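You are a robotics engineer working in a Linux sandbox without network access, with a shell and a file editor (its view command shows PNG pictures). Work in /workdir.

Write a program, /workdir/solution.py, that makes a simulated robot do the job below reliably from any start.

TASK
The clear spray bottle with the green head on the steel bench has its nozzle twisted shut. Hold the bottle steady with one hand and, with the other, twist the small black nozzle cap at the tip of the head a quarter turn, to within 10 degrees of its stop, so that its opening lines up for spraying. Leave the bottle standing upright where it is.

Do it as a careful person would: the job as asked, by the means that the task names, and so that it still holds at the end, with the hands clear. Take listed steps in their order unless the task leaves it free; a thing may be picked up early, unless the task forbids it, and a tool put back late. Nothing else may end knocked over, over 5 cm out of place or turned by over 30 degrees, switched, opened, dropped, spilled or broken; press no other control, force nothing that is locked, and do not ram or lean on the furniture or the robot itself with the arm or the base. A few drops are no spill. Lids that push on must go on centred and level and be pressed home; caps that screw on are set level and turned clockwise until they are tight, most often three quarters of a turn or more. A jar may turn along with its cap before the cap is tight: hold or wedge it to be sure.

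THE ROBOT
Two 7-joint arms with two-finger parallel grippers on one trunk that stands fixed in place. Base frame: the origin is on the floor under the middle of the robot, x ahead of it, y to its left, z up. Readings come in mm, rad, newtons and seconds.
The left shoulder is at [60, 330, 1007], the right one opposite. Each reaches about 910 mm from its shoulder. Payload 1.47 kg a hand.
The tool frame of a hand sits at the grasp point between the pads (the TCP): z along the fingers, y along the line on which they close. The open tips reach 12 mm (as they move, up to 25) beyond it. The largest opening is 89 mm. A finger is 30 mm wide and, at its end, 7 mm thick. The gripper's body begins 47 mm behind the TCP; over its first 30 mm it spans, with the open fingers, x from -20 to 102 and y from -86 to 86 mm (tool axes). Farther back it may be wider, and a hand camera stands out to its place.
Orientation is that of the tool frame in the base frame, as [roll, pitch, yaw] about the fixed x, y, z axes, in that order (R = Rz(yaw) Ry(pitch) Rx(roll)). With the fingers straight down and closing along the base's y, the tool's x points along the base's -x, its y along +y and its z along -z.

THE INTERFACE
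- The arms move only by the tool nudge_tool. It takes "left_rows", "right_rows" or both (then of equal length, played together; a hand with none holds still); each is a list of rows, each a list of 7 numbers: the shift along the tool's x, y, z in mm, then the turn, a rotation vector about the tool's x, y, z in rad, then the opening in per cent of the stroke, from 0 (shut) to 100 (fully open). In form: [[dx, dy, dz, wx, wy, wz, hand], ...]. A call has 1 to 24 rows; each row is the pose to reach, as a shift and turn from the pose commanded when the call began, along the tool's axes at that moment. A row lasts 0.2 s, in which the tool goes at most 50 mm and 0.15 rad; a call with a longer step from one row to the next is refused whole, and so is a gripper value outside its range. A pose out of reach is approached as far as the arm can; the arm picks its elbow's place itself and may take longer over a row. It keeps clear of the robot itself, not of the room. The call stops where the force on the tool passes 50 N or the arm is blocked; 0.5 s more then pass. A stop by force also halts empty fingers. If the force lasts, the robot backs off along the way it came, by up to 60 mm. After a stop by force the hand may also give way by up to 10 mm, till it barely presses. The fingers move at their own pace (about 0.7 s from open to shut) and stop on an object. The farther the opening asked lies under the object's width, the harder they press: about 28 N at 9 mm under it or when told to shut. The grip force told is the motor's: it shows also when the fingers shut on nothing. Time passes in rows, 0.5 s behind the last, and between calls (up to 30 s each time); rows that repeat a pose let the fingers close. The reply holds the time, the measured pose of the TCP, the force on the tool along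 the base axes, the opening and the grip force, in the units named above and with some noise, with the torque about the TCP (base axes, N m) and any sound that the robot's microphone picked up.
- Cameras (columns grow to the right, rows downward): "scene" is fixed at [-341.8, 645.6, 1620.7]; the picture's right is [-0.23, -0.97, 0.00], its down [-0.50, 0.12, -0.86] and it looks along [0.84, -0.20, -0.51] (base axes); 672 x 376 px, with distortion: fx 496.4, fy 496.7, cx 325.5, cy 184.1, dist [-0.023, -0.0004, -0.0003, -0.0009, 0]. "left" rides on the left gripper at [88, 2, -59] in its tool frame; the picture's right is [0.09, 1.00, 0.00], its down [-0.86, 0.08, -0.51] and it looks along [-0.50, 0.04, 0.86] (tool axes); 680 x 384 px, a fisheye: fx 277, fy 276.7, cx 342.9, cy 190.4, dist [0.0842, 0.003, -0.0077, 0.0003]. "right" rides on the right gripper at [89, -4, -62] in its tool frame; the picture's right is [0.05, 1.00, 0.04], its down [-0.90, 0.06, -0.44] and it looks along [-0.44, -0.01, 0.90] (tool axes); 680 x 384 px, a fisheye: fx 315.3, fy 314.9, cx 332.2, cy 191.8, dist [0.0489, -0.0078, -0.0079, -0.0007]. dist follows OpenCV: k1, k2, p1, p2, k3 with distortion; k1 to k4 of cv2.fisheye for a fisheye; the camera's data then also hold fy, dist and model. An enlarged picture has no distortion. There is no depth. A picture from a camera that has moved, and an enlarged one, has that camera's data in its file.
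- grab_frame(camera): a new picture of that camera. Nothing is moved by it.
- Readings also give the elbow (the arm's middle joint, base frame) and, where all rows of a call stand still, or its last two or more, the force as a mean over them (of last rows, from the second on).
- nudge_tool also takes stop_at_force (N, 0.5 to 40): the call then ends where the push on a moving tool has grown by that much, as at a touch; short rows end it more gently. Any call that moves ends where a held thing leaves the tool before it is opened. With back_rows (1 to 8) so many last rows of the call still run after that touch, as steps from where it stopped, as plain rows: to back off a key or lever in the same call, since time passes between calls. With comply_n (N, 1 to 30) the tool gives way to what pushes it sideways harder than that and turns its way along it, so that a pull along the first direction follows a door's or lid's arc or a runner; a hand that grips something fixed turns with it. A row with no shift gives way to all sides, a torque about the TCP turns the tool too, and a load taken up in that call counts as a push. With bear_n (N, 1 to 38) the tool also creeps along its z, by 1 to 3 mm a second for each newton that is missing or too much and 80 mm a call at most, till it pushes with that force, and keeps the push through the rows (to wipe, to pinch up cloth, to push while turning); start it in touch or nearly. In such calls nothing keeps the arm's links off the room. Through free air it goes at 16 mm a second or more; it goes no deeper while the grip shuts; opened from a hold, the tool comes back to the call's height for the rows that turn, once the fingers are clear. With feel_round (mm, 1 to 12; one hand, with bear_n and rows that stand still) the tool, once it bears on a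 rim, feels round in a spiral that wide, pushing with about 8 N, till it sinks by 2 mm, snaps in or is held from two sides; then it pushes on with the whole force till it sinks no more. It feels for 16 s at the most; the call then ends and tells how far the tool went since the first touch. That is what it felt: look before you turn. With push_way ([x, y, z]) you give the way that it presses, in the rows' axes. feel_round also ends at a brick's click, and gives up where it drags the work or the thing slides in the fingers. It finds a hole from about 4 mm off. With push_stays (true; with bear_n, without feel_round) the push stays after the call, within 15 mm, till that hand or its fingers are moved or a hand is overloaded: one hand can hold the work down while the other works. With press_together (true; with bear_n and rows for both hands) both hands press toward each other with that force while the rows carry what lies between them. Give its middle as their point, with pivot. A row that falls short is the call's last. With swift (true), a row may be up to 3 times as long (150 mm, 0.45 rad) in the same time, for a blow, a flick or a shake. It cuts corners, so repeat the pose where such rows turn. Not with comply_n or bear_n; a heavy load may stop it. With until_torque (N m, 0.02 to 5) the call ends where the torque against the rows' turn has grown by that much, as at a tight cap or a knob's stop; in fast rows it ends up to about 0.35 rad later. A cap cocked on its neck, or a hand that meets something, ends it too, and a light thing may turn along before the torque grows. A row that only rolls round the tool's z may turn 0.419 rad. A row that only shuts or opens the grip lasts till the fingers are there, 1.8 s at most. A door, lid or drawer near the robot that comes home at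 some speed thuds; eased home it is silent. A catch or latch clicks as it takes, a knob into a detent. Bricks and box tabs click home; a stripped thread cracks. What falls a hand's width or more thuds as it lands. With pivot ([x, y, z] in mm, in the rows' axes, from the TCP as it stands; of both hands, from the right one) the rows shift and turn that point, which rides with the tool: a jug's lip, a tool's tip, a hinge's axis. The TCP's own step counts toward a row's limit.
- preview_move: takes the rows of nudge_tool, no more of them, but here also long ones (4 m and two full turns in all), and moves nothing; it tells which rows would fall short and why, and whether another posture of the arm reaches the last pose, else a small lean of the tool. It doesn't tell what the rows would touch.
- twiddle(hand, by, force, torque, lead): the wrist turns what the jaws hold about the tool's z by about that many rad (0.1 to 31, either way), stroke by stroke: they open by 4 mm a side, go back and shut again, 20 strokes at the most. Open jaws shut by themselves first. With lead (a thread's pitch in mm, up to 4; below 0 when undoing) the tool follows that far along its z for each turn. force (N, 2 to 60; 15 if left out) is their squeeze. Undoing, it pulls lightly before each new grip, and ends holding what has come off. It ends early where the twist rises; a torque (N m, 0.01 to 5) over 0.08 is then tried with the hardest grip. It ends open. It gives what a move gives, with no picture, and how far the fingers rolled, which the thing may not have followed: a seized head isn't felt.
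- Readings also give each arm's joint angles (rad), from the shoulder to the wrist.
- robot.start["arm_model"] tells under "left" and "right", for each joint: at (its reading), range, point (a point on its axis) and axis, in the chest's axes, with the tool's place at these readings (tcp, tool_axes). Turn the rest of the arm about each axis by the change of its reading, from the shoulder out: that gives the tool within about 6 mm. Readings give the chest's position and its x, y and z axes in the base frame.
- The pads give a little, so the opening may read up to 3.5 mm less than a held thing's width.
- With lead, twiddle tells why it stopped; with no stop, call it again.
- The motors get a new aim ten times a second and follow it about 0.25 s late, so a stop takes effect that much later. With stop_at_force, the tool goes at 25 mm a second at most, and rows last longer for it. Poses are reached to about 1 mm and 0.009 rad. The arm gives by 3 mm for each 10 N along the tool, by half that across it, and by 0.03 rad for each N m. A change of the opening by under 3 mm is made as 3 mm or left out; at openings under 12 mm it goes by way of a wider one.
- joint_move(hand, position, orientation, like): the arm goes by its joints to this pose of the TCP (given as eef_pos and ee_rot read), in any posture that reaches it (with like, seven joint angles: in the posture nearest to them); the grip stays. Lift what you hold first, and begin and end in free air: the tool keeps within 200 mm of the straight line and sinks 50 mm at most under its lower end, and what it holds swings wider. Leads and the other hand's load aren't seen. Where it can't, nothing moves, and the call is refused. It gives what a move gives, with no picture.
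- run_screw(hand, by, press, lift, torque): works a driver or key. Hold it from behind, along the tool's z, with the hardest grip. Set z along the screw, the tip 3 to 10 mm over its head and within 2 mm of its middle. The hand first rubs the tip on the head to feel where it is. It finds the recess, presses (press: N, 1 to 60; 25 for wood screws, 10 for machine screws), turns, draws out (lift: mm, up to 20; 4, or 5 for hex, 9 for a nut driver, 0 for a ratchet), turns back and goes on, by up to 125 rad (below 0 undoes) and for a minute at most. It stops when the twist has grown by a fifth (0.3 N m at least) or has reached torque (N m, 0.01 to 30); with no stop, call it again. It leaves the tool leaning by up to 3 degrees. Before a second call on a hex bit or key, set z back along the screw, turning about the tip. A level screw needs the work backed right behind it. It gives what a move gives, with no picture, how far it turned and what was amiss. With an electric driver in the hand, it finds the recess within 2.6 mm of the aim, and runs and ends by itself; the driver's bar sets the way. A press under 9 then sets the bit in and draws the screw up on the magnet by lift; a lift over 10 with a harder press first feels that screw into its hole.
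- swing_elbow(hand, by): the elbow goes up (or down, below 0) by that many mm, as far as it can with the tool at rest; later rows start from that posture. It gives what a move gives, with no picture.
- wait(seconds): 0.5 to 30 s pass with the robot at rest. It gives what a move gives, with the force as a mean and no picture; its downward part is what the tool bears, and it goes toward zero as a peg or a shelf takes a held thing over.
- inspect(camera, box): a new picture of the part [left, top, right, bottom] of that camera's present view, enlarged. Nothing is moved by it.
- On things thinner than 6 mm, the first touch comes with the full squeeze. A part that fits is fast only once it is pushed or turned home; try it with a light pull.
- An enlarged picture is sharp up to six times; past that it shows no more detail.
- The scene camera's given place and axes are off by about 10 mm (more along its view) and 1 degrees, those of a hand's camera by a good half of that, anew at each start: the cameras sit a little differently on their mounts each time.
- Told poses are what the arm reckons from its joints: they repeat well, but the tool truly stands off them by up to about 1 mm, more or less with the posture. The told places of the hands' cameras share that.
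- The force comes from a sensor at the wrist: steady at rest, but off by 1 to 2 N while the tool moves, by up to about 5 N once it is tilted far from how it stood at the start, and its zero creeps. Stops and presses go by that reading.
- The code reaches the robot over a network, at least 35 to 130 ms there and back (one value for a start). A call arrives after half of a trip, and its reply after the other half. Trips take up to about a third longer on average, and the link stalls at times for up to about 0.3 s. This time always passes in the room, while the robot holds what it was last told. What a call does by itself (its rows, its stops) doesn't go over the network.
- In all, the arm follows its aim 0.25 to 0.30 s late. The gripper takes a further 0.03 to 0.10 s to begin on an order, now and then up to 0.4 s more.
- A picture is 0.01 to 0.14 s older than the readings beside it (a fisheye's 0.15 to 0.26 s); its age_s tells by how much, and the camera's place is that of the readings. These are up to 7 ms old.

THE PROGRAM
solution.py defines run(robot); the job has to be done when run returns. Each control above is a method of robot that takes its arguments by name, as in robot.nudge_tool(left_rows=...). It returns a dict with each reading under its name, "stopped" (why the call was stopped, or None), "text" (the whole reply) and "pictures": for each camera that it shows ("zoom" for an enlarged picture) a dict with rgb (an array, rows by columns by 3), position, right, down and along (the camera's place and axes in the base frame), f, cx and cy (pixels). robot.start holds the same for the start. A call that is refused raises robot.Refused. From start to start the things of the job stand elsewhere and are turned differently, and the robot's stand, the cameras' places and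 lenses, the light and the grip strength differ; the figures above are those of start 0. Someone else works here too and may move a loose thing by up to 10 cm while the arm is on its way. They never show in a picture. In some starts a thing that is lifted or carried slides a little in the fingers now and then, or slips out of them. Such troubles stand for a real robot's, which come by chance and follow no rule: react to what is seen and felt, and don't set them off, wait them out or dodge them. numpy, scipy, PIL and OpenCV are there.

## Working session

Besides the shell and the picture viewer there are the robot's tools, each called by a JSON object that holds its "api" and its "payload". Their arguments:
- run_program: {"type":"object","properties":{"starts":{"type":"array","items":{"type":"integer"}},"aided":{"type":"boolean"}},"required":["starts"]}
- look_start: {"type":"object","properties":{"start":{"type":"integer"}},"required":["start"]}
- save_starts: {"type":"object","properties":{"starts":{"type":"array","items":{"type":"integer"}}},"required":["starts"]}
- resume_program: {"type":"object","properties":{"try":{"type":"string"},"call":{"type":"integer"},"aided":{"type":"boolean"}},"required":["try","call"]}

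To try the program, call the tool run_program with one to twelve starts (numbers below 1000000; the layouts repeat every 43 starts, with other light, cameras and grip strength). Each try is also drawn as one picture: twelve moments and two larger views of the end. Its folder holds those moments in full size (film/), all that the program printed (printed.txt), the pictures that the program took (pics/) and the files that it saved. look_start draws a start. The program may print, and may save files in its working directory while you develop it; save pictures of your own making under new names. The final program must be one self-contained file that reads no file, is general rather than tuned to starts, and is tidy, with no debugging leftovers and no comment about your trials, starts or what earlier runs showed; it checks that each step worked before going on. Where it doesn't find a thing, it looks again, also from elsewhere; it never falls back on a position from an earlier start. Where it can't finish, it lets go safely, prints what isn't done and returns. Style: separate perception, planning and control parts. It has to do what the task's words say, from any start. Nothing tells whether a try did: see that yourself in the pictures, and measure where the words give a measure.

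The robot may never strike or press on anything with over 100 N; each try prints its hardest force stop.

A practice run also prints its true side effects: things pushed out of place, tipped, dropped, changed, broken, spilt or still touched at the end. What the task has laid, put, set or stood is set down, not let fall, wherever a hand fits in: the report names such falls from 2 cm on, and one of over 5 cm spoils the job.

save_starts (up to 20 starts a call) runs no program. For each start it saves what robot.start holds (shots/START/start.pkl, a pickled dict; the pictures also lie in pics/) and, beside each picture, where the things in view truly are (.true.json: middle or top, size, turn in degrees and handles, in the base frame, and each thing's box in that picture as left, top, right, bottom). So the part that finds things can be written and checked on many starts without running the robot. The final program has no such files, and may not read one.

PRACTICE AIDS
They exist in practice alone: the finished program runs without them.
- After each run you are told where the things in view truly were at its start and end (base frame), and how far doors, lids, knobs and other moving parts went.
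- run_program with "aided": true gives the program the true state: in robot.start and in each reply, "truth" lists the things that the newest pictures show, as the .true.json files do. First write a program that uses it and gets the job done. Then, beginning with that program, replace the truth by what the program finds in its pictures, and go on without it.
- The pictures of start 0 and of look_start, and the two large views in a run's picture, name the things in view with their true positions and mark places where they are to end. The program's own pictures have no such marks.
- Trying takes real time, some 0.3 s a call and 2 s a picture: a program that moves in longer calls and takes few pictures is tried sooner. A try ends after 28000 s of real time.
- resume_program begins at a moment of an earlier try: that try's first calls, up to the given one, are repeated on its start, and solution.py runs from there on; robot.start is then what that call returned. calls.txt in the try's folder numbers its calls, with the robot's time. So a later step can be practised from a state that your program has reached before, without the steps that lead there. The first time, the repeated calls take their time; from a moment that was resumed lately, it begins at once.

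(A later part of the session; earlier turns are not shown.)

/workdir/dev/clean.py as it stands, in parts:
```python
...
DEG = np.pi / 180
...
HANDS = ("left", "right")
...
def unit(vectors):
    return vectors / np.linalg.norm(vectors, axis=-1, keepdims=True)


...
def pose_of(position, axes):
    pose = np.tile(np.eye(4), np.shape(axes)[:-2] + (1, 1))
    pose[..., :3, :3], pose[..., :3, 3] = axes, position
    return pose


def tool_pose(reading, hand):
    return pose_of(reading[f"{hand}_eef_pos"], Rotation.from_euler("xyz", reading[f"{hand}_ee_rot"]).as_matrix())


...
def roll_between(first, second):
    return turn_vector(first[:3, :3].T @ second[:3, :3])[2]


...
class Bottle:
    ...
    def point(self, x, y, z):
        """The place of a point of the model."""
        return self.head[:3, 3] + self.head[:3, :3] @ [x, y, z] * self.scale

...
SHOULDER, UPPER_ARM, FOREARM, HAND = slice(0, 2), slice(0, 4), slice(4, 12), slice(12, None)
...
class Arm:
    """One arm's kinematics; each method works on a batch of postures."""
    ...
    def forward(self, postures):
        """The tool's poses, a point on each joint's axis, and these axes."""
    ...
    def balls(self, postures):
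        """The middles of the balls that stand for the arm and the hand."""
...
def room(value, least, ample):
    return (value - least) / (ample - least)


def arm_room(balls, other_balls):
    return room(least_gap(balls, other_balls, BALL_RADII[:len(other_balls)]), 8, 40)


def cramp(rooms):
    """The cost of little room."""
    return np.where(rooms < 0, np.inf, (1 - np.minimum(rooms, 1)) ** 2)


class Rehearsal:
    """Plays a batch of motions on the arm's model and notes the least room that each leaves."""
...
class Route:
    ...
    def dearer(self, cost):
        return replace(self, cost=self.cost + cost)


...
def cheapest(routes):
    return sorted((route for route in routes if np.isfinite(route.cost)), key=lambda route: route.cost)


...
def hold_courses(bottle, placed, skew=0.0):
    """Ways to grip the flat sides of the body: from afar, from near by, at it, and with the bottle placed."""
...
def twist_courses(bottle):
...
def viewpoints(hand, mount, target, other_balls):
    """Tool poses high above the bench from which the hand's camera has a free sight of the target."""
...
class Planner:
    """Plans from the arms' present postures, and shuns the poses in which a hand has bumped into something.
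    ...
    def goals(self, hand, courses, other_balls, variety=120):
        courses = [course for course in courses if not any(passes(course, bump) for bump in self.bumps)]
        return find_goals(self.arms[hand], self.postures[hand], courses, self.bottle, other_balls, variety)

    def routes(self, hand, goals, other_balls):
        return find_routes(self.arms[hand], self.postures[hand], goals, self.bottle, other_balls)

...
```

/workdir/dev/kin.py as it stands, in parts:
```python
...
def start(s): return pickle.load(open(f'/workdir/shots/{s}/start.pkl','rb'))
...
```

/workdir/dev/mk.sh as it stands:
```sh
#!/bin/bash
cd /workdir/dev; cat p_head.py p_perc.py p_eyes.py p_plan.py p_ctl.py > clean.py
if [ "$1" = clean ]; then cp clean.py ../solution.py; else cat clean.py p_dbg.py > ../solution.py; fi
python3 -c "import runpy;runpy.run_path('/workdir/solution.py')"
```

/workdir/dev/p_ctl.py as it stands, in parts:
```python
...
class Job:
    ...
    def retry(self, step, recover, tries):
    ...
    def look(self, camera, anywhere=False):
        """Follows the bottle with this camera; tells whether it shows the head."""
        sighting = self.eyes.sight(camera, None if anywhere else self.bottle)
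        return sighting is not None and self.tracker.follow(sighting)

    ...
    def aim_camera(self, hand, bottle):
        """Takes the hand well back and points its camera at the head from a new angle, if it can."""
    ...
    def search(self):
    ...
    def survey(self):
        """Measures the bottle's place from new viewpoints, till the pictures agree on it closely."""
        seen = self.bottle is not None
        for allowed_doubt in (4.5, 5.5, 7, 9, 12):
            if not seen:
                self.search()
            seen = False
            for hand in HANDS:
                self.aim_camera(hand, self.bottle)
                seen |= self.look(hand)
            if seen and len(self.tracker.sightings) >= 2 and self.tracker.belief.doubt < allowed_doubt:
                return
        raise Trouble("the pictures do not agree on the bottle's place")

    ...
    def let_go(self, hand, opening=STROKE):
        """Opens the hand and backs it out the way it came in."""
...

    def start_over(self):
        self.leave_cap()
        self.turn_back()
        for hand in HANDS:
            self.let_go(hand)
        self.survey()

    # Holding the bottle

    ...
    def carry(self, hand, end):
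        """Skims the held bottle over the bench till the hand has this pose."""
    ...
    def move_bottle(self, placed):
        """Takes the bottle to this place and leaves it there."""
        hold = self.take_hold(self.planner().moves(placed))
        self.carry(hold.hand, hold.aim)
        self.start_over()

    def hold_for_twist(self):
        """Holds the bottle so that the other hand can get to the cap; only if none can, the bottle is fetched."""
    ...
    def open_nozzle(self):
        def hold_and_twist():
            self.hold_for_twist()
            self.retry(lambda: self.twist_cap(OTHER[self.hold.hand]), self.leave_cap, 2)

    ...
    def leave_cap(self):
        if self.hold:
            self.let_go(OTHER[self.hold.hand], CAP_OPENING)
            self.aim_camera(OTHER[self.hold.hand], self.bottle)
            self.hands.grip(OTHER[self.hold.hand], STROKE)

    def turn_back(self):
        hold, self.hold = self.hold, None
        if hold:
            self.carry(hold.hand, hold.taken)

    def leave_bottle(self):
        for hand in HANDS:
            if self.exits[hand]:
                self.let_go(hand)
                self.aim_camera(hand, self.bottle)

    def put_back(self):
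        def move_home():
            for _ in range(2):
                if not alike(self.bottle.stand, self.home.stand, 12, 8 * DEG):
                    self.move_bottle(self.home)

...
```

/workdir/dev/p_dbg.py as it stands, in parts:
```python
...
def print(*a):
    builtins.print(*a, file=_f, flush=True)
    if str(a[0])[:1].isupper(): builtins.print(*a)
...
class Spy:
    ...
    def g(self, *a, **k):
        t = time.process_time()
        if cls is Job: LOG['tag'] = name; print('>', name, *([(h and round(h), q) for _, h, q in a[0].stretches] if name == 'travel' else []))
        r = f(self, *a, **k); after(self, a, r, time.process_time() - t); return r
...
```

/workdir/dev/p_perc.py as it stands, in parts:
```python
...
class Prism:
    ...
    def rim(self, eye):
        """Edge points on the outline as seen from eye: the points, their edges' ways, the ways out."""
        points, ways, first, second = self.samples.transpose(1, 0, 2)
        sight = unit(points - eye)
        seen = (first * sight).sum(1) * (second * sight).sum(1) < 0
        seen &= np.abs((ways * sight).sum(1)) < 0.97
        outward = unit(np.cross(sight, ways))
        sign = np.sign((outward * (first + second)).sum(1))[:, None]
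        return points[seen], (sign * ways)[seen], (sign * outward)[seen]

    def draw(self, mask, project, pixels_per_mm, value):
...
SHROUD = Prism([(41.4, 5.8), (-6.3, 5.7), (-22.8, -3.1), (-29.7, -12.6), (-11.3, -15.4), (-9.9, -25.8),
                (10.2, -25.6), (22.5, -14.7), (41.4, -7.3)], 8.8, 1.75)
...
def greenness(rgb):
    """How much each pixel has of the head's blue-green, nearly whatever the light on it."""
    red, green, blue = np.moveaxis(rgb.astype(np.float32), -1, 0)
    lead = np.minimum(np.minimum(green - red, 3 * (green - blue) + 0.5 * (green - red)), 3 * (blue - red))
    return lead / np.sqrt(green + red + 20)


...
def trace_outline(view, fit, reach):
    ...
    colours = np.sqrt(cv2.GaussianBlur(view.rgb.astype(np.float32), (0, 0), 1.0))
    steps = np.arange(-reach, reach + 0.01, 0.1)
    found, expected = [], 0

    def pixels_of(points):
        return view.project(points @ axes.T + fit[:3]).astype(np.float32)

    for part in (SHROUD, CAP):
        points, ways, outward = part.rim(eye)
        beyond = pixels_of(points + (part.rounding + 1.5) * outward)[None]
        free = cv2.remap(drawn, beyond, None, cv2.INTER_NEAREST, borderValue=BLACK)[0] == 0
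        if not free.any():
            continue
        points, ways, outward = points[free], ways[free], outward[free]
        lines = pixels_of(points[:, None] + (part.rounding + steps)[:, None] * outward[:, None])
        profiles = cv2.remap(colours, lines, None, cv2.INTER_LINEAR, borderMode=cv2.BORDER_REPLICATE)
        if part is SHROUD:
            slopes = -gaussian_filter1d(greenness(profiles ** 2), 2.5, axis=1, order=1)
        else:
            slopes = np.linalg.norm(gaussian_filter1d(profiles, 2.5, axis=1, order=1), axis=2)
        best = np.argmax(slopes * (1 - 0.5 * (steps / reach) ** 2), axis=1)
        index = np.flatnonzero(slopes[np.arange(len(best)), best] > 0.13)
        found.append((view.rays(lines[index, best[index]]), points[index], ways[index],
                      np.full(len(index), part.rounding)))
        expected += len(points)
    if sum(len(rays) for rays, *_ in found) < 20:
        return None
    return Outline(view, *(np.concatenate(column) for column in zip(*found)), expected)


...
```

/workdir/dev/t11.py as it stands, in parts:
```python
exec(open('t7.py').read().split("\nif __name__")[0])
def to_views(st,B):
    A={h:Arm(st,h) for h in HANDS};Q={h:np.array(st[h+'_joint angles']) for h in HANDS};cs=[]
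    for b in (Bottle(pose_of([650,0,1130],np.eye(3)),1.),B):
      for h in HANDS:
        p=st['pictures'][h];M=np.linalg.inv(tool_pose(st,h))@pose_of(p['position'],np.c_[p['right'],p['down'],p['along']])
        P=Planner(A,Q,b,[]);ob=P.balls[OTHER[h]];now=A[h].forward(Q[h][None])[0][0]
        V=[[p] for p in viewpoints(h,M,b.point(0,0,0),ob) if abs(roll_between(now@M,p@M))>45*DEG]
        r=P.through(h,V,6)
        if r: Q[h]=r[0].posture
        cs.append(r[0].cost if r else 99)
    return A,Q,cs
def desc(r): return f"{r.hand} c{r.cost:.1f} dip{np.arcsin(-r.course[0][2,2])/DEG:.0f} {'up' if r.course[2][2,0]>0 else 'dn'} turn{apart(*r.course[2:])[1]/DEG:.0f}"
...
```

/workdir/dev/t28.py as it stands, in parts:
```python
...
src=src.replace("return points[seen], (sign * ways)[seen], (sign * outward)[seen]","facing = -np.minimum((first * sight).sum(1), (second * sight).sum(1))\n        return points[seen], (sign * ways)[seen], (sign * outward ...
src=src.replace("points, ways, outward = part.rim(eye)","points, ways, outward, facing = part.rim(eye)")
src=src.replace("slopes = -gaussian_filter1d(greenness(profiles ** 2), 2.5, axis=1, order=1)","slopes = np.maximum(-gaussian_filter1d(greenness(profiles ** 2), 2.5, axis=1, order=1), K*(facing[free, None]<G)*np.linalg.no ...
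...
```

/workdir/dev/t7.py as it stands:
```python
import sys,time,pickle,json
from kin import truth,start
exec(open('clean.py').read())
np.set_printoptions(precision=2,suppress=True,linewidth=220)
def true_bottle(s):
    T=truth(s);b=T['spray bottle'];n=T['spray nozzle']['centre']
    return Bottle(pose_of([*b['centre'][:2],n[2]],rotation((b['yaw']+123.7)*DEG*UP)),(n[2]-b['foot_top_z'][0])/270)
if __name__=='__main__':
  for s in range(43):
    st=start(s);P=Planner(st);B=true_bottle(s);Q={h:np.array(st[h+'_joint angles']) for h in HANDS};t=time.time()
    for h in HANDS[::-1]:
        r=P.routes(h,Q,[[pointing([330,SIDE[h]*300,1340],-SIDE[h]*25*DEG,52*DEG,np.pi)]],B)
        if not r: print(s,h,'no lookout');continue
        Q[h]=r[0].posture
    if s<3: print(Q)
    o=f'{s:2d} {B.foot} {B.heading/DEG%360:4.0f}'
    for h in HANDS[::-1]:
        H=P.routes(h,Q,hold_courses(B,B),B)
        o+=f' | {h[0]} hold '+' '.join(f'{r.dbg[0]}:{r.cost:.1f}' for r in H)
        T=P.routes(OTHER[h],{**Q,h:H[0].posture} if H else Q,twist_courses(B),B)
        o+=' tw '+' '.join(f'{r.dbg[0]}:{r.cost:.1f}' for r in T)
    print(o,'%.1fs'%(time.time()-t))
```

```bash
cd /workdir/dev && python3 - <<'EOF'
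def rep(a,b,n=1):
    global s
    assert s.count(a)==n,(a,s.count(a)); s=s.replace(a,b)
s=open('p_perc.py').read()
rep('''        """Edge points on the outline as seen from eye: the points, their edges' ways, the ways out."""
        points, ways, first, second = self.samples.transpose(1, 0, 2)
        sight = unit(points - eye)
        seen = (first * sight).sum(1) * (second * sight).sum(1) < 0
        seen &= np.abs((ways * sight).sum(1)) < 0.97
''','''        """The outline as seen from eye: points, their edges' ways, the ways out, how squarely their faces show."""
        points, ways, first, second = self.samples.transpose(1, 0, 2)
        sight = unit(points - eye)
        facing = -np.sum([first * sight, second * sight], 2)
        seen = (facing.prod(0) < 0) & (np.abs((ways * sight).sum(1)) < 0.97)
''')
rep("(sign * outward)[seen]\n","(sign * outward)[seen], facing.max(0)[seen]\n")
rep("points, ways, outward = part.rim(eye)","points, ways, outward, facing = part.rim(eye)")
rep("""        if part is SHROUD:
            slopes = -gaussian_filter1d(greenness(profiles ** 2), 2.5, axis=1, order=1)
        else:
            slopes = np.linalg.norm(gaussian_filter1d(profiles, 2.5, axis=1, order=1), axis=2)
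""","""        slopes = np.linalg.norm(gaussian_filter1d(profiles, 2.5, axis=1, order=1), axis=2)
        if part is SHROUD:
            # The green ends at the outline, except on faces seen so flat that they mirror the room.
            fading = -gaussian_filter1d(greenness(profiles ** 2), 2.5, axis=1, order=1)
            slopes = np.maximum(fading, slopes * (facing[free, None] < 0.35))
""")
open('p_perc.py','w').write(s)

s=open('p_ctl.py').read()
rep("""        for allowed_doubt in (4.5, 5.5, 7, 9, 12):
            if not seen:
                self.search()
            seen = False
            for hand in HANDS:
                self.aim_camera(hand, self.bottle)
                seen |= self.look(hand)
            if seen and len(""","""        for allowed_doubt, cameras in ((4.5, 2), (5.5, 2), (7, 2), (9, 1), (12, 1)):
            if not seen:
                self.search()
            seen = 0
            for hand in HANDS:
                self.aim_camera(hand, self.bottle)
                seen += self.look(hand)
            if seen >= cameras and len(""")
rep("""    def start_over(self):
        self.leave_cap()
        self.turn_back()
        for hand in HANDS:
            self.let_go(hand)
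        self.survey()
""","""    def back_out(self):
        self.leave_cap()
        self.turn_back()
        self.leave_bottle()
""")
rep("""        self.carry(hold.hand, hold.aim)
        self.start_over()
""","""        self.carry(hold.hand, hold.aim)
        self.let_go(hold.hand)
        self.survey()
""")
rep("""        def hold_and_twist():
            self.hold_for_twist()
""","""        def attempt():
            self.survey()
            self.hold_for_twist()
""")
rep("""        self.survey()
        self.retry(hold_and_twist, self.start_over, 6)
""","""        self.retry(attempt, self.back_out, 6)
""")
rep("""        def move_home():
            for _""","""        def attempt():
            self.survey()
            for _""")
rep("""            self.survey()
            self.retry(move_home, self.start_over, 4)
""","""            self.retry(attempt, self.back_out, 5)
""")
open('p_ctl.py','w').write(s)
EOF
./mk.sh; cd ../runs; for d in 02[012]_*; do echo $d $(sed -n '/TWISTED/,$p' $d/dbg.txt | grep -o "^> leave[a-z_]*\|TRAVEL [a-z]* cost [0-9.]*\|^> survey" | head -5); done
```

```text
020_start49 > leave_cap TRAVEL left cost 0.21 > leave_bottle TRAVEL right cost 0.07
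020_start60 > leave_cap TRAVEL left cost 0.23 > leave_bottle > survey TRAVEL left cost 0.06
020_start63 > leave_cap TRAVEL left cost 0.40 > leave_bottle TRAVEL right cost 0.07
020_start64 > leave_cap TRAVEL left cost 0.15 > leave_bottle TRAVEL right cost 0.13
020_start65
020_start66 > leave_cap TRAVEL left cost 0.18 > leave_bottle TRAVEL right cost 0.16 > survey
020_start67 > leave_cap TRAVEL left cost 0.37 > leave_bottle TRAVEL right cost 0.11
020_start68 > leave_cap TRAVEL left cost 0.23 > leave_bottle TRAVEL right cost 0.20
020_start69 > leave_cap TRAVEL left cost 0.22 > leave_bottle TRAVEL right cost 0.13
020_start70 > leave_cap TRAVEL left cost 0.17 > leave_bottle TRAVEL right cost 0.14 > survey
020_start71 > leave_cap TRAVEL left cost 0.18 > leave_bottle TRAVEL right cost 0.18 > survey
020_start72 > leave_cap TRAVEL right cost 0.17 > leave_bottle TRAVEL left cost 0.07
021_start65 > leave_cap TRAVEL left cost 0.22 > leave_bottle TRAVEL right cost 0.09
021_start73 > leave_cap TRAVEL right cost 0.28 > leave_bottle TRAVEL left cost 0.07
021_start74 > leave_cap TRAVEL left cost 0.19 > leave_bottle TRAVEL right cost 0.06
021_start75 > leave_cap TRAVEL left cost 0.19 > leave_bottle TRAVEL right cost 0.13
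021_start77 > leave_cap TRAVEL left cost 0.22 > leave_bottle TRAVEL right cost 0.09
021_start78 > leave_cap TRAVEL left cost 0.93 > leave_bottle TRAVEL right cost 0.06
021_start79 > leave_cap TRAVEL left cost 0.44 > leave_bottle TRAVEL right cost 0.21
021_start80 > leave_cap TRAVEL left cost 0.18 > leave_bottle TRAVEL right cost 0.06
021_start81 > leave_cap TRAVEL left cost 0.18 > leave_bottle TRAVEL right cost 0.11
021_start82 > leave_cap TRAVEL left cost 0.22 > leave_bottle TRAVEL right cost 0.14
021_start83 > leave_cap TRAVEL left cost 1.01 > leave_bottle TRAVEL right cost 0.07
021_start84 > leave_cap TRAVEL left cost 0.19 > leave_bottle TRAVEL right cost 0.23
022_start101 > leave_cap TRAVEL right cost 0.21 > leave_bottle TRAVEL left cost 0.07
022_start119 > leave_cap TRAVEL left cost 0.17 > leave_bottle TRAVEL right cost 0.06
022_start85 > leave_cap TRAVEL left cost 0.18 > leave_bottle TRAVEL right cost 0.07
022_start87 > leave_cap TRAVEL left cost 0.19 > leave_bottle TRAVEL right cost 0.10
022_start88 > leave_cap TRAVEL left cost 0.25 > leave_bottle TRAVEL right cost 0.12
022_start89 > leave_cap TRAVEL left cost 0.39 > leave_bottle TRAVEL right cost 0.08
022_start91 > leave_cap TRAVEL left cost 0.20 > leave_bottle TRAVEL right cost 0.09
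022_start94 > leave_cap TRAVEL left cost 0.16 > leave_bottle TRAVEL right cost 0.10
022_start96 > leave_cap TRAVEL right cost 0.22 > leave_bottle TRAVEL left cost 0.12
022_start98 > leave_cap TRAVEL left cost 0.15 > leave_bottle TRAVEL right cost 0.07
```

```bash
cd /workdir/dev && sed -n '/TWISTED/,$p' ../runs/020_start60/dbg.txt | grep "follow\|TRAVEL" | cut -c1-220 | sed -n '4,14p'; cat > t29.py <<'EOF'
exec(open('t11.py').read().split("\nif __name")[0])
import re
st=start(17);B=true_bottle(17);A={h:Arm(st,h) for h in HANDS}
T=open('../runs/020_start60/dbg.txt').read();T=T[:T.rindex('> survey')]
Q={h:np.array(re.findall(r'follow %s .* q \[(.*?)\]'%h,T)[-1].split(),float) for h in HANDS};print(Q)
h='right';p=st['pictures'][h];M=np.linalg.inv(tool_pose(st,h))@pose_of(p['position'],np.c_[p['right'],p['down'],p['along']])
P=Planner(A,Q,B,[]);ob=P.balls['left'];now=A[h].forward(Q[h][None])[0][0]
V=[[p] for p in viewpoints(h,M,B.point(0,0,0),ob) if abs(roll_between(now@M,p@M))>45*DEG];print(len(V))
print(Rehearsal(A[h],Q[h][None],B,ob,True).rooms)
for v in (6,6,6,20,20,60):
    t=time.time();G=P.goals(h,V,ob,v);r=P.routes(h,G,ob);print(v,len(G),len(r),r and r[0].cost,time.time()-t)
EOF
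python3 t29.py
```

```text
   follow left t 124.5 [314.3, 196.3, 1336.0] F [0.2, 0.4, -0.2] Fo [0.1, 0.0, -2.0] tw -0.04 op 31.9 0.0  q [ 0.18 -1.18 -0.15  2.46  1.07  1.   -0.16] err 1.8 0.002
  TRAVEL left cost 0.23 [ 0.18 -1.18 -0.15  2.46  1.07  1.   -0.16] dev 0.01
   follow right t 128.6 [381.6, -173.4, 1037.9] F [0.0, -0.3, -2.3] Fo [0.1, 0.3, -0.2] tw 0.00 op 41.6 15.8  q [ 0.37 -0.26  0.79  2.55  1.97 -0.98  2.21] err 0.8 0.001
   follow right t 132.2 [380.0, -176.5, 1037.6] F [-0.2, -0.6, -2.4] Fo [0.1, 0.1, -0.1] tw -0.01 op 41.6 15.8  q [ 0.55 -0.69  0.51  2.82  1.88 -0.48  1.93] err 0.7 0.002
   follow right t 133.5 [380.2, -176.2, 1034.8] F [0.2, 0.1, -2.0] Fo [0.2, 0.2, -0.2] tw 0.01 op 41.6 15.9  q [ 0.53 -0.69  0.53  2.83  1.86 -0.47  1.96] err 0.8 0.003
   follow right t 137.9 [315.1, -190.1, 1068.8] F [0.0, -0.3, 0.1] Fo [0.1, 0.2, -0.3] tw 0.00 op 88.7 0.1  q [ 0.86 -0.86  0.39  2.77  2.22 -0.75  1.58] err 1.0 0.006
   follow right t 139.2 [275.2, -196.4, 1099.0] F [0.0, 0.1, -0.1] Fo [0.3, 0.3, -0.1] tw -0.00 op 88.7 0.1  q [ 0.96 -0.94  0.39  2.69  2.35 -0.93  1.47] err 1.0 0.004
   follow left t 142.7 [339.0, 169.9, 1336.0] F [0.2, 0.3, -0.1] Fo [0.2, -0.3, -0.4] tw -0.05 op 88.7 0.1  q [ 0.34 -1.04 -0.2   2.4   1.12  0.97 -0.52] err 0.6 0.006
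   follow left t 144.6 [336.1, 134.5, 1320.2] F [0.4, 0.3, -0.1] Fo [0.4, -0.3, -0.2] tw -0.04 op 88.7 0.1  q [ 0.49 -0.96 -0.23  2.37  1.04  0.99 -0.99] err 1.0 0.006
   follow left t 146.0 [349.0, 98.7, 1325.7] F [0.6, 0.2, -0.2] Fo [0.2, -0.5, -0.3] tw -0.06 op 88.7 0.0  q [ 0.71 -0.84 -0.35  2.31  1.18  1.   -1.38] err 0.8 0.006
  TRAVEL left cost 0.06 [ 0.71 -0.84 -0.35  2.31  1.18  1.   -1.38] dev 0.01
{'left': array([ 0.18, -1.18, -0.15,  2.46,  1.07,  1.  , -0.16]), 'right': array([ 0.96, -0.94,  0.39,  2.69,  2.35, -0.93,  1.47])}
25
[[ 0.63  2.06  1.62  2.44  1.85  2.11  0.55 11.29]]
6 48 0 [] 0.47749781608581543
6 35 0 [] 0.4789915084838867
6 54 0 [] 0.48440051078796387
20 155 0 [] 0.529083251953125
20 157 0 [] 0.5112130641937256
60 254 4 2.638696322989171 0.6676080226898193
```

```bash
cd /workdir/dev && cat > t30.py <<'EOF'
exec(open('t11.py').read().split("\nif __name")[0])
st=start(17);B=true_bottle(17)
for k in range(4):
  A,Q,cs=to_views(st,B);P=Planner(A,Q,B,[]);print([A[h].forward(Q[h][None])[0][0,:3,3] for h in HANDS])
  h,o='left','right'
  W=P.goals(o,twist_courses(B),P.balls[h][SHOULDER])
  def beside(hold):
    rooms = arm_room(np.concatenate([g.trace for g in W]), hold.trace[-1]);return cheapest(g.dearer(c) for g,c in zip(W,cramp(rooms.reshape(len(W), -1).min(1))))
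  G=P.goals(h,hold_courses(B,B),P.balls[o]);print('goals',[(desc(g),g.posture,len(beside(g))) for g in G if beside(g)][:4],len(G))
  G=[g for g in G if beside(g)];R=P.routes(h,G,P.balls[o]);print('routes',len(R),[(round(r.cost,2),len(beside(r))) for r in R[:6]])
  for r in [r for r in R if beside(r)][:3]: print('   twist',[round(t.cost,2) for t in P.routes(o,beside(r),r.trace[-1])[:3]])
EOF
python3 t30.py
```

```text
[array([ 363.58,  219.62, 1304.76]), array([ 351.16, -277.26, 1288.33])]
goals [] 9
routes 0 []
[array([ 363.44,  108.3 , 1324.21]), array([ 339.25, -196.06, 1329.96])]
goals [] 12
routes 0 []
[array([ 363.58,  219.62, 1304.76]), array([ 351.16, -277.26, 1288.33])]
goals [] 10
routes 0 []
[array([ 363.44,  108.3 , 1324.21]), array([ 351.16, -277.26, 1288.33])]
goals [] 11
routes 0 []
```

{"api": "run_program", "payload": {"starts": [103,146,189,86,129,90,93,108,151,113,105,92], "aided": true}}

```text
start 103: the program ran to its end; ended at 153 s after 154 calls; force stops 0; side effects: none; picture: runs/023_start103/film.png
truly, at the start (base frame, mm): spray bottle middle [388.0, -176.0, 1013.0], turned 10.0 degrees; spray nozzle middle [351.0, -138.0, 1176.0], turned to 0.0 degrees (shut 0.0, open 90.0); spray head middle [385.0, -172.0, 1154.0], turned 10.0 degrees; spray trigger middle [364.0, -151.0, 1146.0], turned to -0.0 degrees (shut 0.0, open 20.0)
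truly, at the end (base frame, mm): spray bottle middle [389.0, -176.0, 1013.0], turned 10.0 degrees; spray nozzle middle [351.0, -137.0, 1176.0], turned to 90.0 degrees (shut 0.0, open 90.0); spray head middle [385.0, -172.0, 1154.0], turned 10.0 degrees; spray trigger middle [364.0, -151.0, 1146.0], turned to -0.0 degrees (shut 0.0, open 20.0)
truly, parts that move: spray nozzle turns from 0 (shut) to 90 (open) degrees: 0 at the start, 0 to 90 on the way, 90 at the end; spray trigger turns from 0 (shut) to 20 (open) degrees: -0 at the start, -0 to -0 on the way, -0 at the end; dryer start button slides from 0 (shut) to 4 (open) mm: -0 at the start, -0 to -0 on the way, -0 at the end
TWISTED 90.3 True

start 146: the program ran to its end; ended at 305 s after 316 calls; force stops 0; side effects: none; picture: runs/023_start146/film.png
truly, at the start (base frame, mm): spray bottle middle [388.0, -176.0, 1013.0], turned 10.0 degrees; spray nozzle middle [351.0, -138.0, 1176.0], turned to 0.0 degrees (shut 0.0, open 90.0); spray trigger middle [364.0, -151.0, 1146.0], turned to -0.0 degrees (shut 0.0, open 20.0); spray head middle [385.0, -172.0, 1154.0], turned 10.0 degrees
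truly, at the end (base frame, mm): spray bottle middle [389.0, -174.0, 1013.0], turned 11.0 degrees; spray nozzle middle [351.0, -136.0, 1176.0], turned to 90.0 degrees (shut 0.0, open 90.0); spray head middle [385.0, -170.0, 1154.0], turned 11.0 degrees; spray trigger middle [364.0, -149.0, 1146.0], turned to -0.0 degrees (shut 0.0, open 20.0); sponge middle [486.0, -406.0, 900.0]
truly, parts that move: spray nozzle turns from 0 (shut) to 90 (open) degrees: 0 at the start, 0 to 90 on the way, 90 at the end; spray trigger turns from 0 (shut) to 20 (open) degrees: -0 at the start, -0 to -0 on the way, -0 at the end; dryer start button slides from 0 (shut) to 4 (open) mm: -0 at the start, -0 to -0 on the way, -0 at the end
TWISTED 90.3 True

start 189: the program ran to its end; ended at 191 s after 198 calls; force stops 0; side effects: none; picture: runs/023_start189/film.png
truly, at the start (base frame, mm): spray bottle middle [388.0, -176.0, 1013.0], turned 10.0 degrees; spray nozzle middle [351.0, -138.0, 1176.0], turned to 0.0 degrees (shut 0.0, open 90.0); spray trigger middle [364.0, -151.0, 1146.0], turned to -0.0 degrees (shut 0.0, open 20.0); spray head middle [385.0, -172.0, 1154.0], turned 10.0 degrees
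truly, at the end (base frame, mm): spray bottle middle [390.0, -178.0, 1013.0], turned 10.0 degrees; spray nozzle middle [353.0, -139.0, 1176.0], turned to 89.9 degrees (shut 0.0, open 90.0); spray head middle [386.0, -174.0, 1154.0], turned 10.0 degrees; spray trigger middle [366.0, -153.0, 1146.0], turned to -0.0 degrees (shut 0.0, open 20.0)
truly, parts that move: spray nozzle turns from 0 (shut) to 90 (open) degrees: 0 at the start, 0 to 90 on the way, 89.9 at the end; spray trigger turns from 0 (shut) to 20 (open) degrees: -0 at the start, -0 to -0 on the way, -0 at the end
TWISTED 90.8 True

start 86: the program ran to its end; ended at 327 s after 326 calls; force stops 0; side effects: none; picture: runs/023_start86/film.png
truly, at the start (base frame, mm): spray bottle middle [525.0, 857.0, 939.0], turned 106.0 degrees; spray nozzle middle [493.0, 819.0, 1089.0], turned to 0.0 degrees (shut 0.0, open 90.0)
truly, at the end (base frame, mm): spray bottle middle [523.0, 851.0, 939.0], turned 105.0 degrees; spray nozzle middle [490.0, 813.0, 1089.0], turned to 90.0 degrees (shut 0.0, open 90.0)
truly, parts that move: spray nozzle turns from 0 (shut) to 90 (open) degrees: 0 at the start, 0 to 90 on the way, 90 at the end; spray trigger turns from 0 (shut) to 20 (open) degrees: -0 at the start, -0 to -0 on the way, -0 at the end; steel bench drawer slides from 0 (shut) to 585 (open) mm: 0 at the start, 0 to 0 on the way, 0 at the end; pump bottle of dish soap pump slides from 0 (shut) to 13 (open) mm: -0 at the start, -0 to -0 on the way, -0 at the end
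TWISTED 90.2 True

start 129: the program ran to its end; ended at 937 s after 1215 calls; force stops 0; side effects: spray tipped; spray was pushed out of place; spray/cap was dropped, not set down; spray was moved or tipped; picture: runs/023_start129/film.png
truly, at the start (base frame, mm): spray bottle middle [525.0, 857.0, 939.0], turned 106.0 degrees; spray nozzle middle [493.0, 819.0, 1089.0], turned to 0.0 degrees (shut 0.0, open 90.0)
truly, at the end (base frame, mm): spray bottle middle [167.0, 822.0, 23.0], turned -171.0 degrees; spray nozzle middle [184.0, 976.0, 52.0], turned to 0.0 degrees (shut 0.0, open 90.0)
truly, parts that move: spray nozzle turns from 0 (shut) to 90 (open) degrees: 0 at the start, 0 to 0 on the way, 0 at the end; spray trigger turns from 0 (shut) to 20 (open) degrees: -0 at the start, -0 to -0 on the way, -0 at the end; pump bottle of dish soap pump slides from 0 (shut) to 13 (open) mm: -0 at the start, -0 to -0 on the way, -0 at the end; steel bench drawer slides from 0 (shut) to 585 (open) mm: 0 at the start, 0 to 0 on the way, 0 at the end
Trying again: the spray bottle is nowhere to be seen.
Trying again: the spray bottle is nowhere to be seen.
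Trying again: the pictures do not agree on the bottle's place.
Trying again: the two hands cannot both reach the bottle.
Trying again: the two hands cannot both reach the bottle.
Not done: twisting the nozzle open (the two hands cannot both reach the bottle).
Trying again: no hand can get to the bottle.
Trying again: no hand can get to the bottle.
Trying again: no hand can get to the bottle.
Trying again: no hand can get to the bottle.
Not done: putting the bottle back (no hand can get to the bottle).
Not done: leaving the bottle upright in its place (the last pictures do not show it there).

start 90: the program ran to its end; ended at 175 s after 194 calls; force stops 0; side effects: none; picture: runs/023_start90/film.png
truly, at the start (base frame, mm): spray bottle middle [469.0, -321.0, 931.0], turned -82.0 degrees; spray nozzle middle [506.0, -289.0, 1080.0], turned to 0.0 degrees (shut 0.0, open 90.0); spray head middle [473.0, -318.0, 1060.0], turned -82.0 degrees; spray trigger middle [493.0, -300.0, 1052.0], turned to -0.0 degrees (shut 0.0, open 20.0)
truly, at the end (base frame, mm): spray bottle middle [470.0, -322.0, 931.0], turned -82.0 degrees; spray nozzle middle [506.0, -289.0, 1080.0], turned to 90.0 degrees (shut 0.0, open 90.0); spray head middle [473.0, -319.0, 1060.0], turned -82.0 degrees; spray trigger middle [494.0, -300.0, 1052.0], turned to -0.0 degrees (shut 0.0, open 20.0)
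truly, parts that move: spray nozzle turns from 0 (shut) to 90 (open) degrees: 0 at the start, 0 to 90 on the way, 90 at the end; spray trigger turns from 0 (shut) to 20 (open) degrees: -0 at the start, -0 to -0 on the way, -0 at the end; dryer start button slides from 0 (shut) to 4 (open) mm: -0 at the start, -0 to -0 on the way, -0 at the end
TWISTED 91.0 True

start 93: the program ran to its end; ended at 292 s after 298 calls; force stops 0; side effects: none; picture: runs/023_start93/film.png
truly, at the start (base frame, mm): spray bottle middle [781.0, 124.0, 917.0], turned -43.0 degrees; spray nozzle middle [789.0, 172.0, 1064.0], turned to 0.0 degrees (shut 0.0, open 90.0)
truly, at the end (base frame, mm): spray bottle middle [778.0, 125.0, 917.0], turned -44.0 degrees; spray nozzle middle [786.0, 173.0, 1064.0], turned to 90.0 degrees (shut 0.0, open 90.0)
truly, parts that move: spray nozzle turns from 0 (shut) to 90 (open) degrees: 0 at the start, 0 to 90 on the way, 90 at the end; spray trigger turns from 0 (shut) to 20 (open) degrees: -0 at the start, -0 to -0 on the way, -0 at the end; steel bench drawer slides from 0 (shut) to 569 (open) mm: 0 at the start, 0 to 0 on the way, 0 at the end; dryer start button slides from 0 (shut) to 4 (open) mm: -0 at the start, -0 to -0 on the way, -0 at the end
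TWISTED 90.5 True

start 108: the program ran to its end; ended at 273 s after 301 calls; force stops 0; side effects: none; picture: runs/023_start108/film.png
truly, at the start (base frame, mm): spray bottle middle [812.0, 40.0, 1005.0], turned 78.0 degrees; spray nozzle middle [763.0, 20.0, 1167.0], turned to 0.0 degrees (shut 0.0, open 90.0)
truly, at the end (base frame, mm): spray bottle middle [810.0, 41.0, 1005.0], turned 77.0 degrees; spray nozzle middle [760.0, 21.0, 1167.0], turned to 90.0 degrees (shut 0.0, open 90.0); spray trigger middle [777.0, 28.0, 1136.0], turned to -0.0 degrees (shut 0.0, open 20.0)
truly, parts that move: spray nozzle turns from 0 (shut) to 90 (open) degrees: 0 at the start, 0 to 90 on the way, 90 at the end; spray trigger turns from 0 (shut) to 20 (open) degrees: -0 at the start, -0 to -0 on the way, -0 at the end; steel bench drawer slides from 0 (shut) to 630 (open) mm: 0 at the start, 0 to 0 on the way, 0 at the end
TWISTED 90.1 True

start 151: the program ran to its end; ended at 129 s after 138 calls; force stops 0; side effects: none; picture: runs/023_start151/film.png
truly, at the start (base frame, mm): spray bottle middle [812.0, 40.0, 1005.0], turned 78.0 degrees; spray nozzle middle [763.0, 20.0, 1167.0], turned to 0.0 degrees (shut 0.0, open 90.0)
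truly, at the end (base frame, mm): spray bottle middle [812.0, 41.0, 1005.0], turned 79.0 degrees; spray nozzle middle [763.0, 20.0, 1167.0], turned to 89.9 degrees (shut 0.0, open 90.0); spray trigger middle [779.0, 27.0, 1136.0], turned to -0.0 degrees (shut 0.0, open 20.0); spray head middle [807.0, 39.0, 1144.0], turned 79.0 degrees
truly, parts that move: spray nozzle turns from 0 (shut) to 90 (open) degrees: 0 at the start, 0 to 89.9 on the way, 89.9 at the end; spray trigger turns from 0 (shut) to 20 (open) degrees: -0 at the start, -0 to -0 on the way, -0 at the end; steel bench drawer slides from 0 (shut) to 630 (open) mm: 0 at the start, 0 to 0 on the way, 0 at the end
TWISTED 90.1 True

start 113: the program ran to its end; ended at 294 s after 304 calls; force stops 0; side effects: none; picture: runs/023_start113/film.png
truly, at the start (base frame, mm): spray bottle middle [819.0, -35.0, 903.0], turned -36.0 degrees; spray nozzle middle [821.0, 13.0, 1046.0], turned to 0.0 degrees (shut 0.0, open 90.0)
truly, at the end (base frame, mm): spray bottle middle [820.0, -35.0, 903.0], turned -38.0 degrees; spray nozzle middle [823.0, 12.0, 1046.0], turned to 89.9 degrees (shut 0.0, open 90.0)
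truly, parts that move: spray nozzle turns from 0 (shut) to 90 (open) degrees: 0 at the start, 0 to 89.9 on the way, 89.9 at the end; spray trigger turns from 0 (shut) to 20 (open) degrees: -0 at the start, -0 to -0 on the way, -0 at the end; steel bench drawer slides from 0 (shut) to 560 (open) mm: 0 at the start, 0 to 0 on the way, 0 at the end
TWISTED 90.3 True

start 105: the program ran to its end; ended at 161 s after 169 calls; force stops 0; side effects: none; picture: runs/023_start105/film.png
truly, at the start (base frame, mm): spray bottle middle [703.0, -166.0, 928.0], turned -52.0 degrees; spray nozzle middle [718.0, -120.0, 1078.0], turned to 0.0 degrees (shut 0.0, open 90.0); spray head middle [704.0, -162.0, 1057.0], turned -52.0 degrees; spray trigger middle [713.0, -136.0, 1050.0], turned to -0.0 degrees (shut 0.0, open 20.0)
truly, at the end (base frame, mm): spray bottle middle [705.0, -168.0, 928.0], turned -52.0 degrees; spray nozzle middle [720.0, -121.0, 1078.0], turned to 90.0 degrees (shut 0.0, open 90.0); spray head middle [706.0, -163.0, 1057.0], turned -52.0 degrees; spray trigger middle [715.0, -137.0, 1050.0], turned to -0.0 degrees (shut 0.0, open 20.0); clean paper cup middle [791.0, -473.0, 1329.0], turned -60.0 degrees
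truly, parts that move: spray nozzle turns from 0 (shut) to 90 (open) degrees: 0 at the start, 0 to 90 on the way, 90 at the end; spray trigger turns from 0 (shut) to 20 (open) degrees: -0 at the start, -0 to -0 on the way, -0 at the end; dryer start button slides from 0 (shut) to 4 (open) mm: -0 at the start, -0 to -0 on the way, -0 at the end; steel bench drawer slides from 0 (shut) to 582 (open) mm: 0 at the start, 0 to 0 on the way, 0 at the end
TWISTED 90.8 True

start 92: the program ran to its end; ended at 149 s after 160 calls; force stops 0; side effects: none; picture: runs/023_start92/film.png
truly, at the start (base frame, mm): spray bottle middle [824.0, -81.0, 938.0], turned 57.0 degrees; spray nozzle middle [774.0, -82.0, 1089.0], turned to 0.0 degrees (shut 0.0, open 90.0)
truly, at the end (base frame, mm): spray bottle middle [823.0, -80.0, 938.0], turned 57.0 degrees; spray nozzle middle [773.0, -81.0, 1089.0], turned to 89.8 degrees (shut 0.0, open 90.0); dryer start button middle [680.0, -690.0, 1148.0], slid to -0.0 (shut 0.0, open 4.0)
truly, parts that move: spray nozzle turns from 0 (shut) to 90 (open) degrees: 0 at the start, 0 to 89.8 on the way, 89.8 at the end; dryer start button slides from 0 (shut) to 4 (open) mm: -0 at the start, -0 to -0 on the way, -0 at the end; spray trigger turns from 0 (shut) to 20 (open) degrees: -0 at the start, -0 to -0 on the way, -0 at the end; steel bench drawer slides from 0 (shut) to 588 (open) mm: 0 at the start, 0 to 0 on the way, 0 at the end
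TWISTED 90.5 True
```

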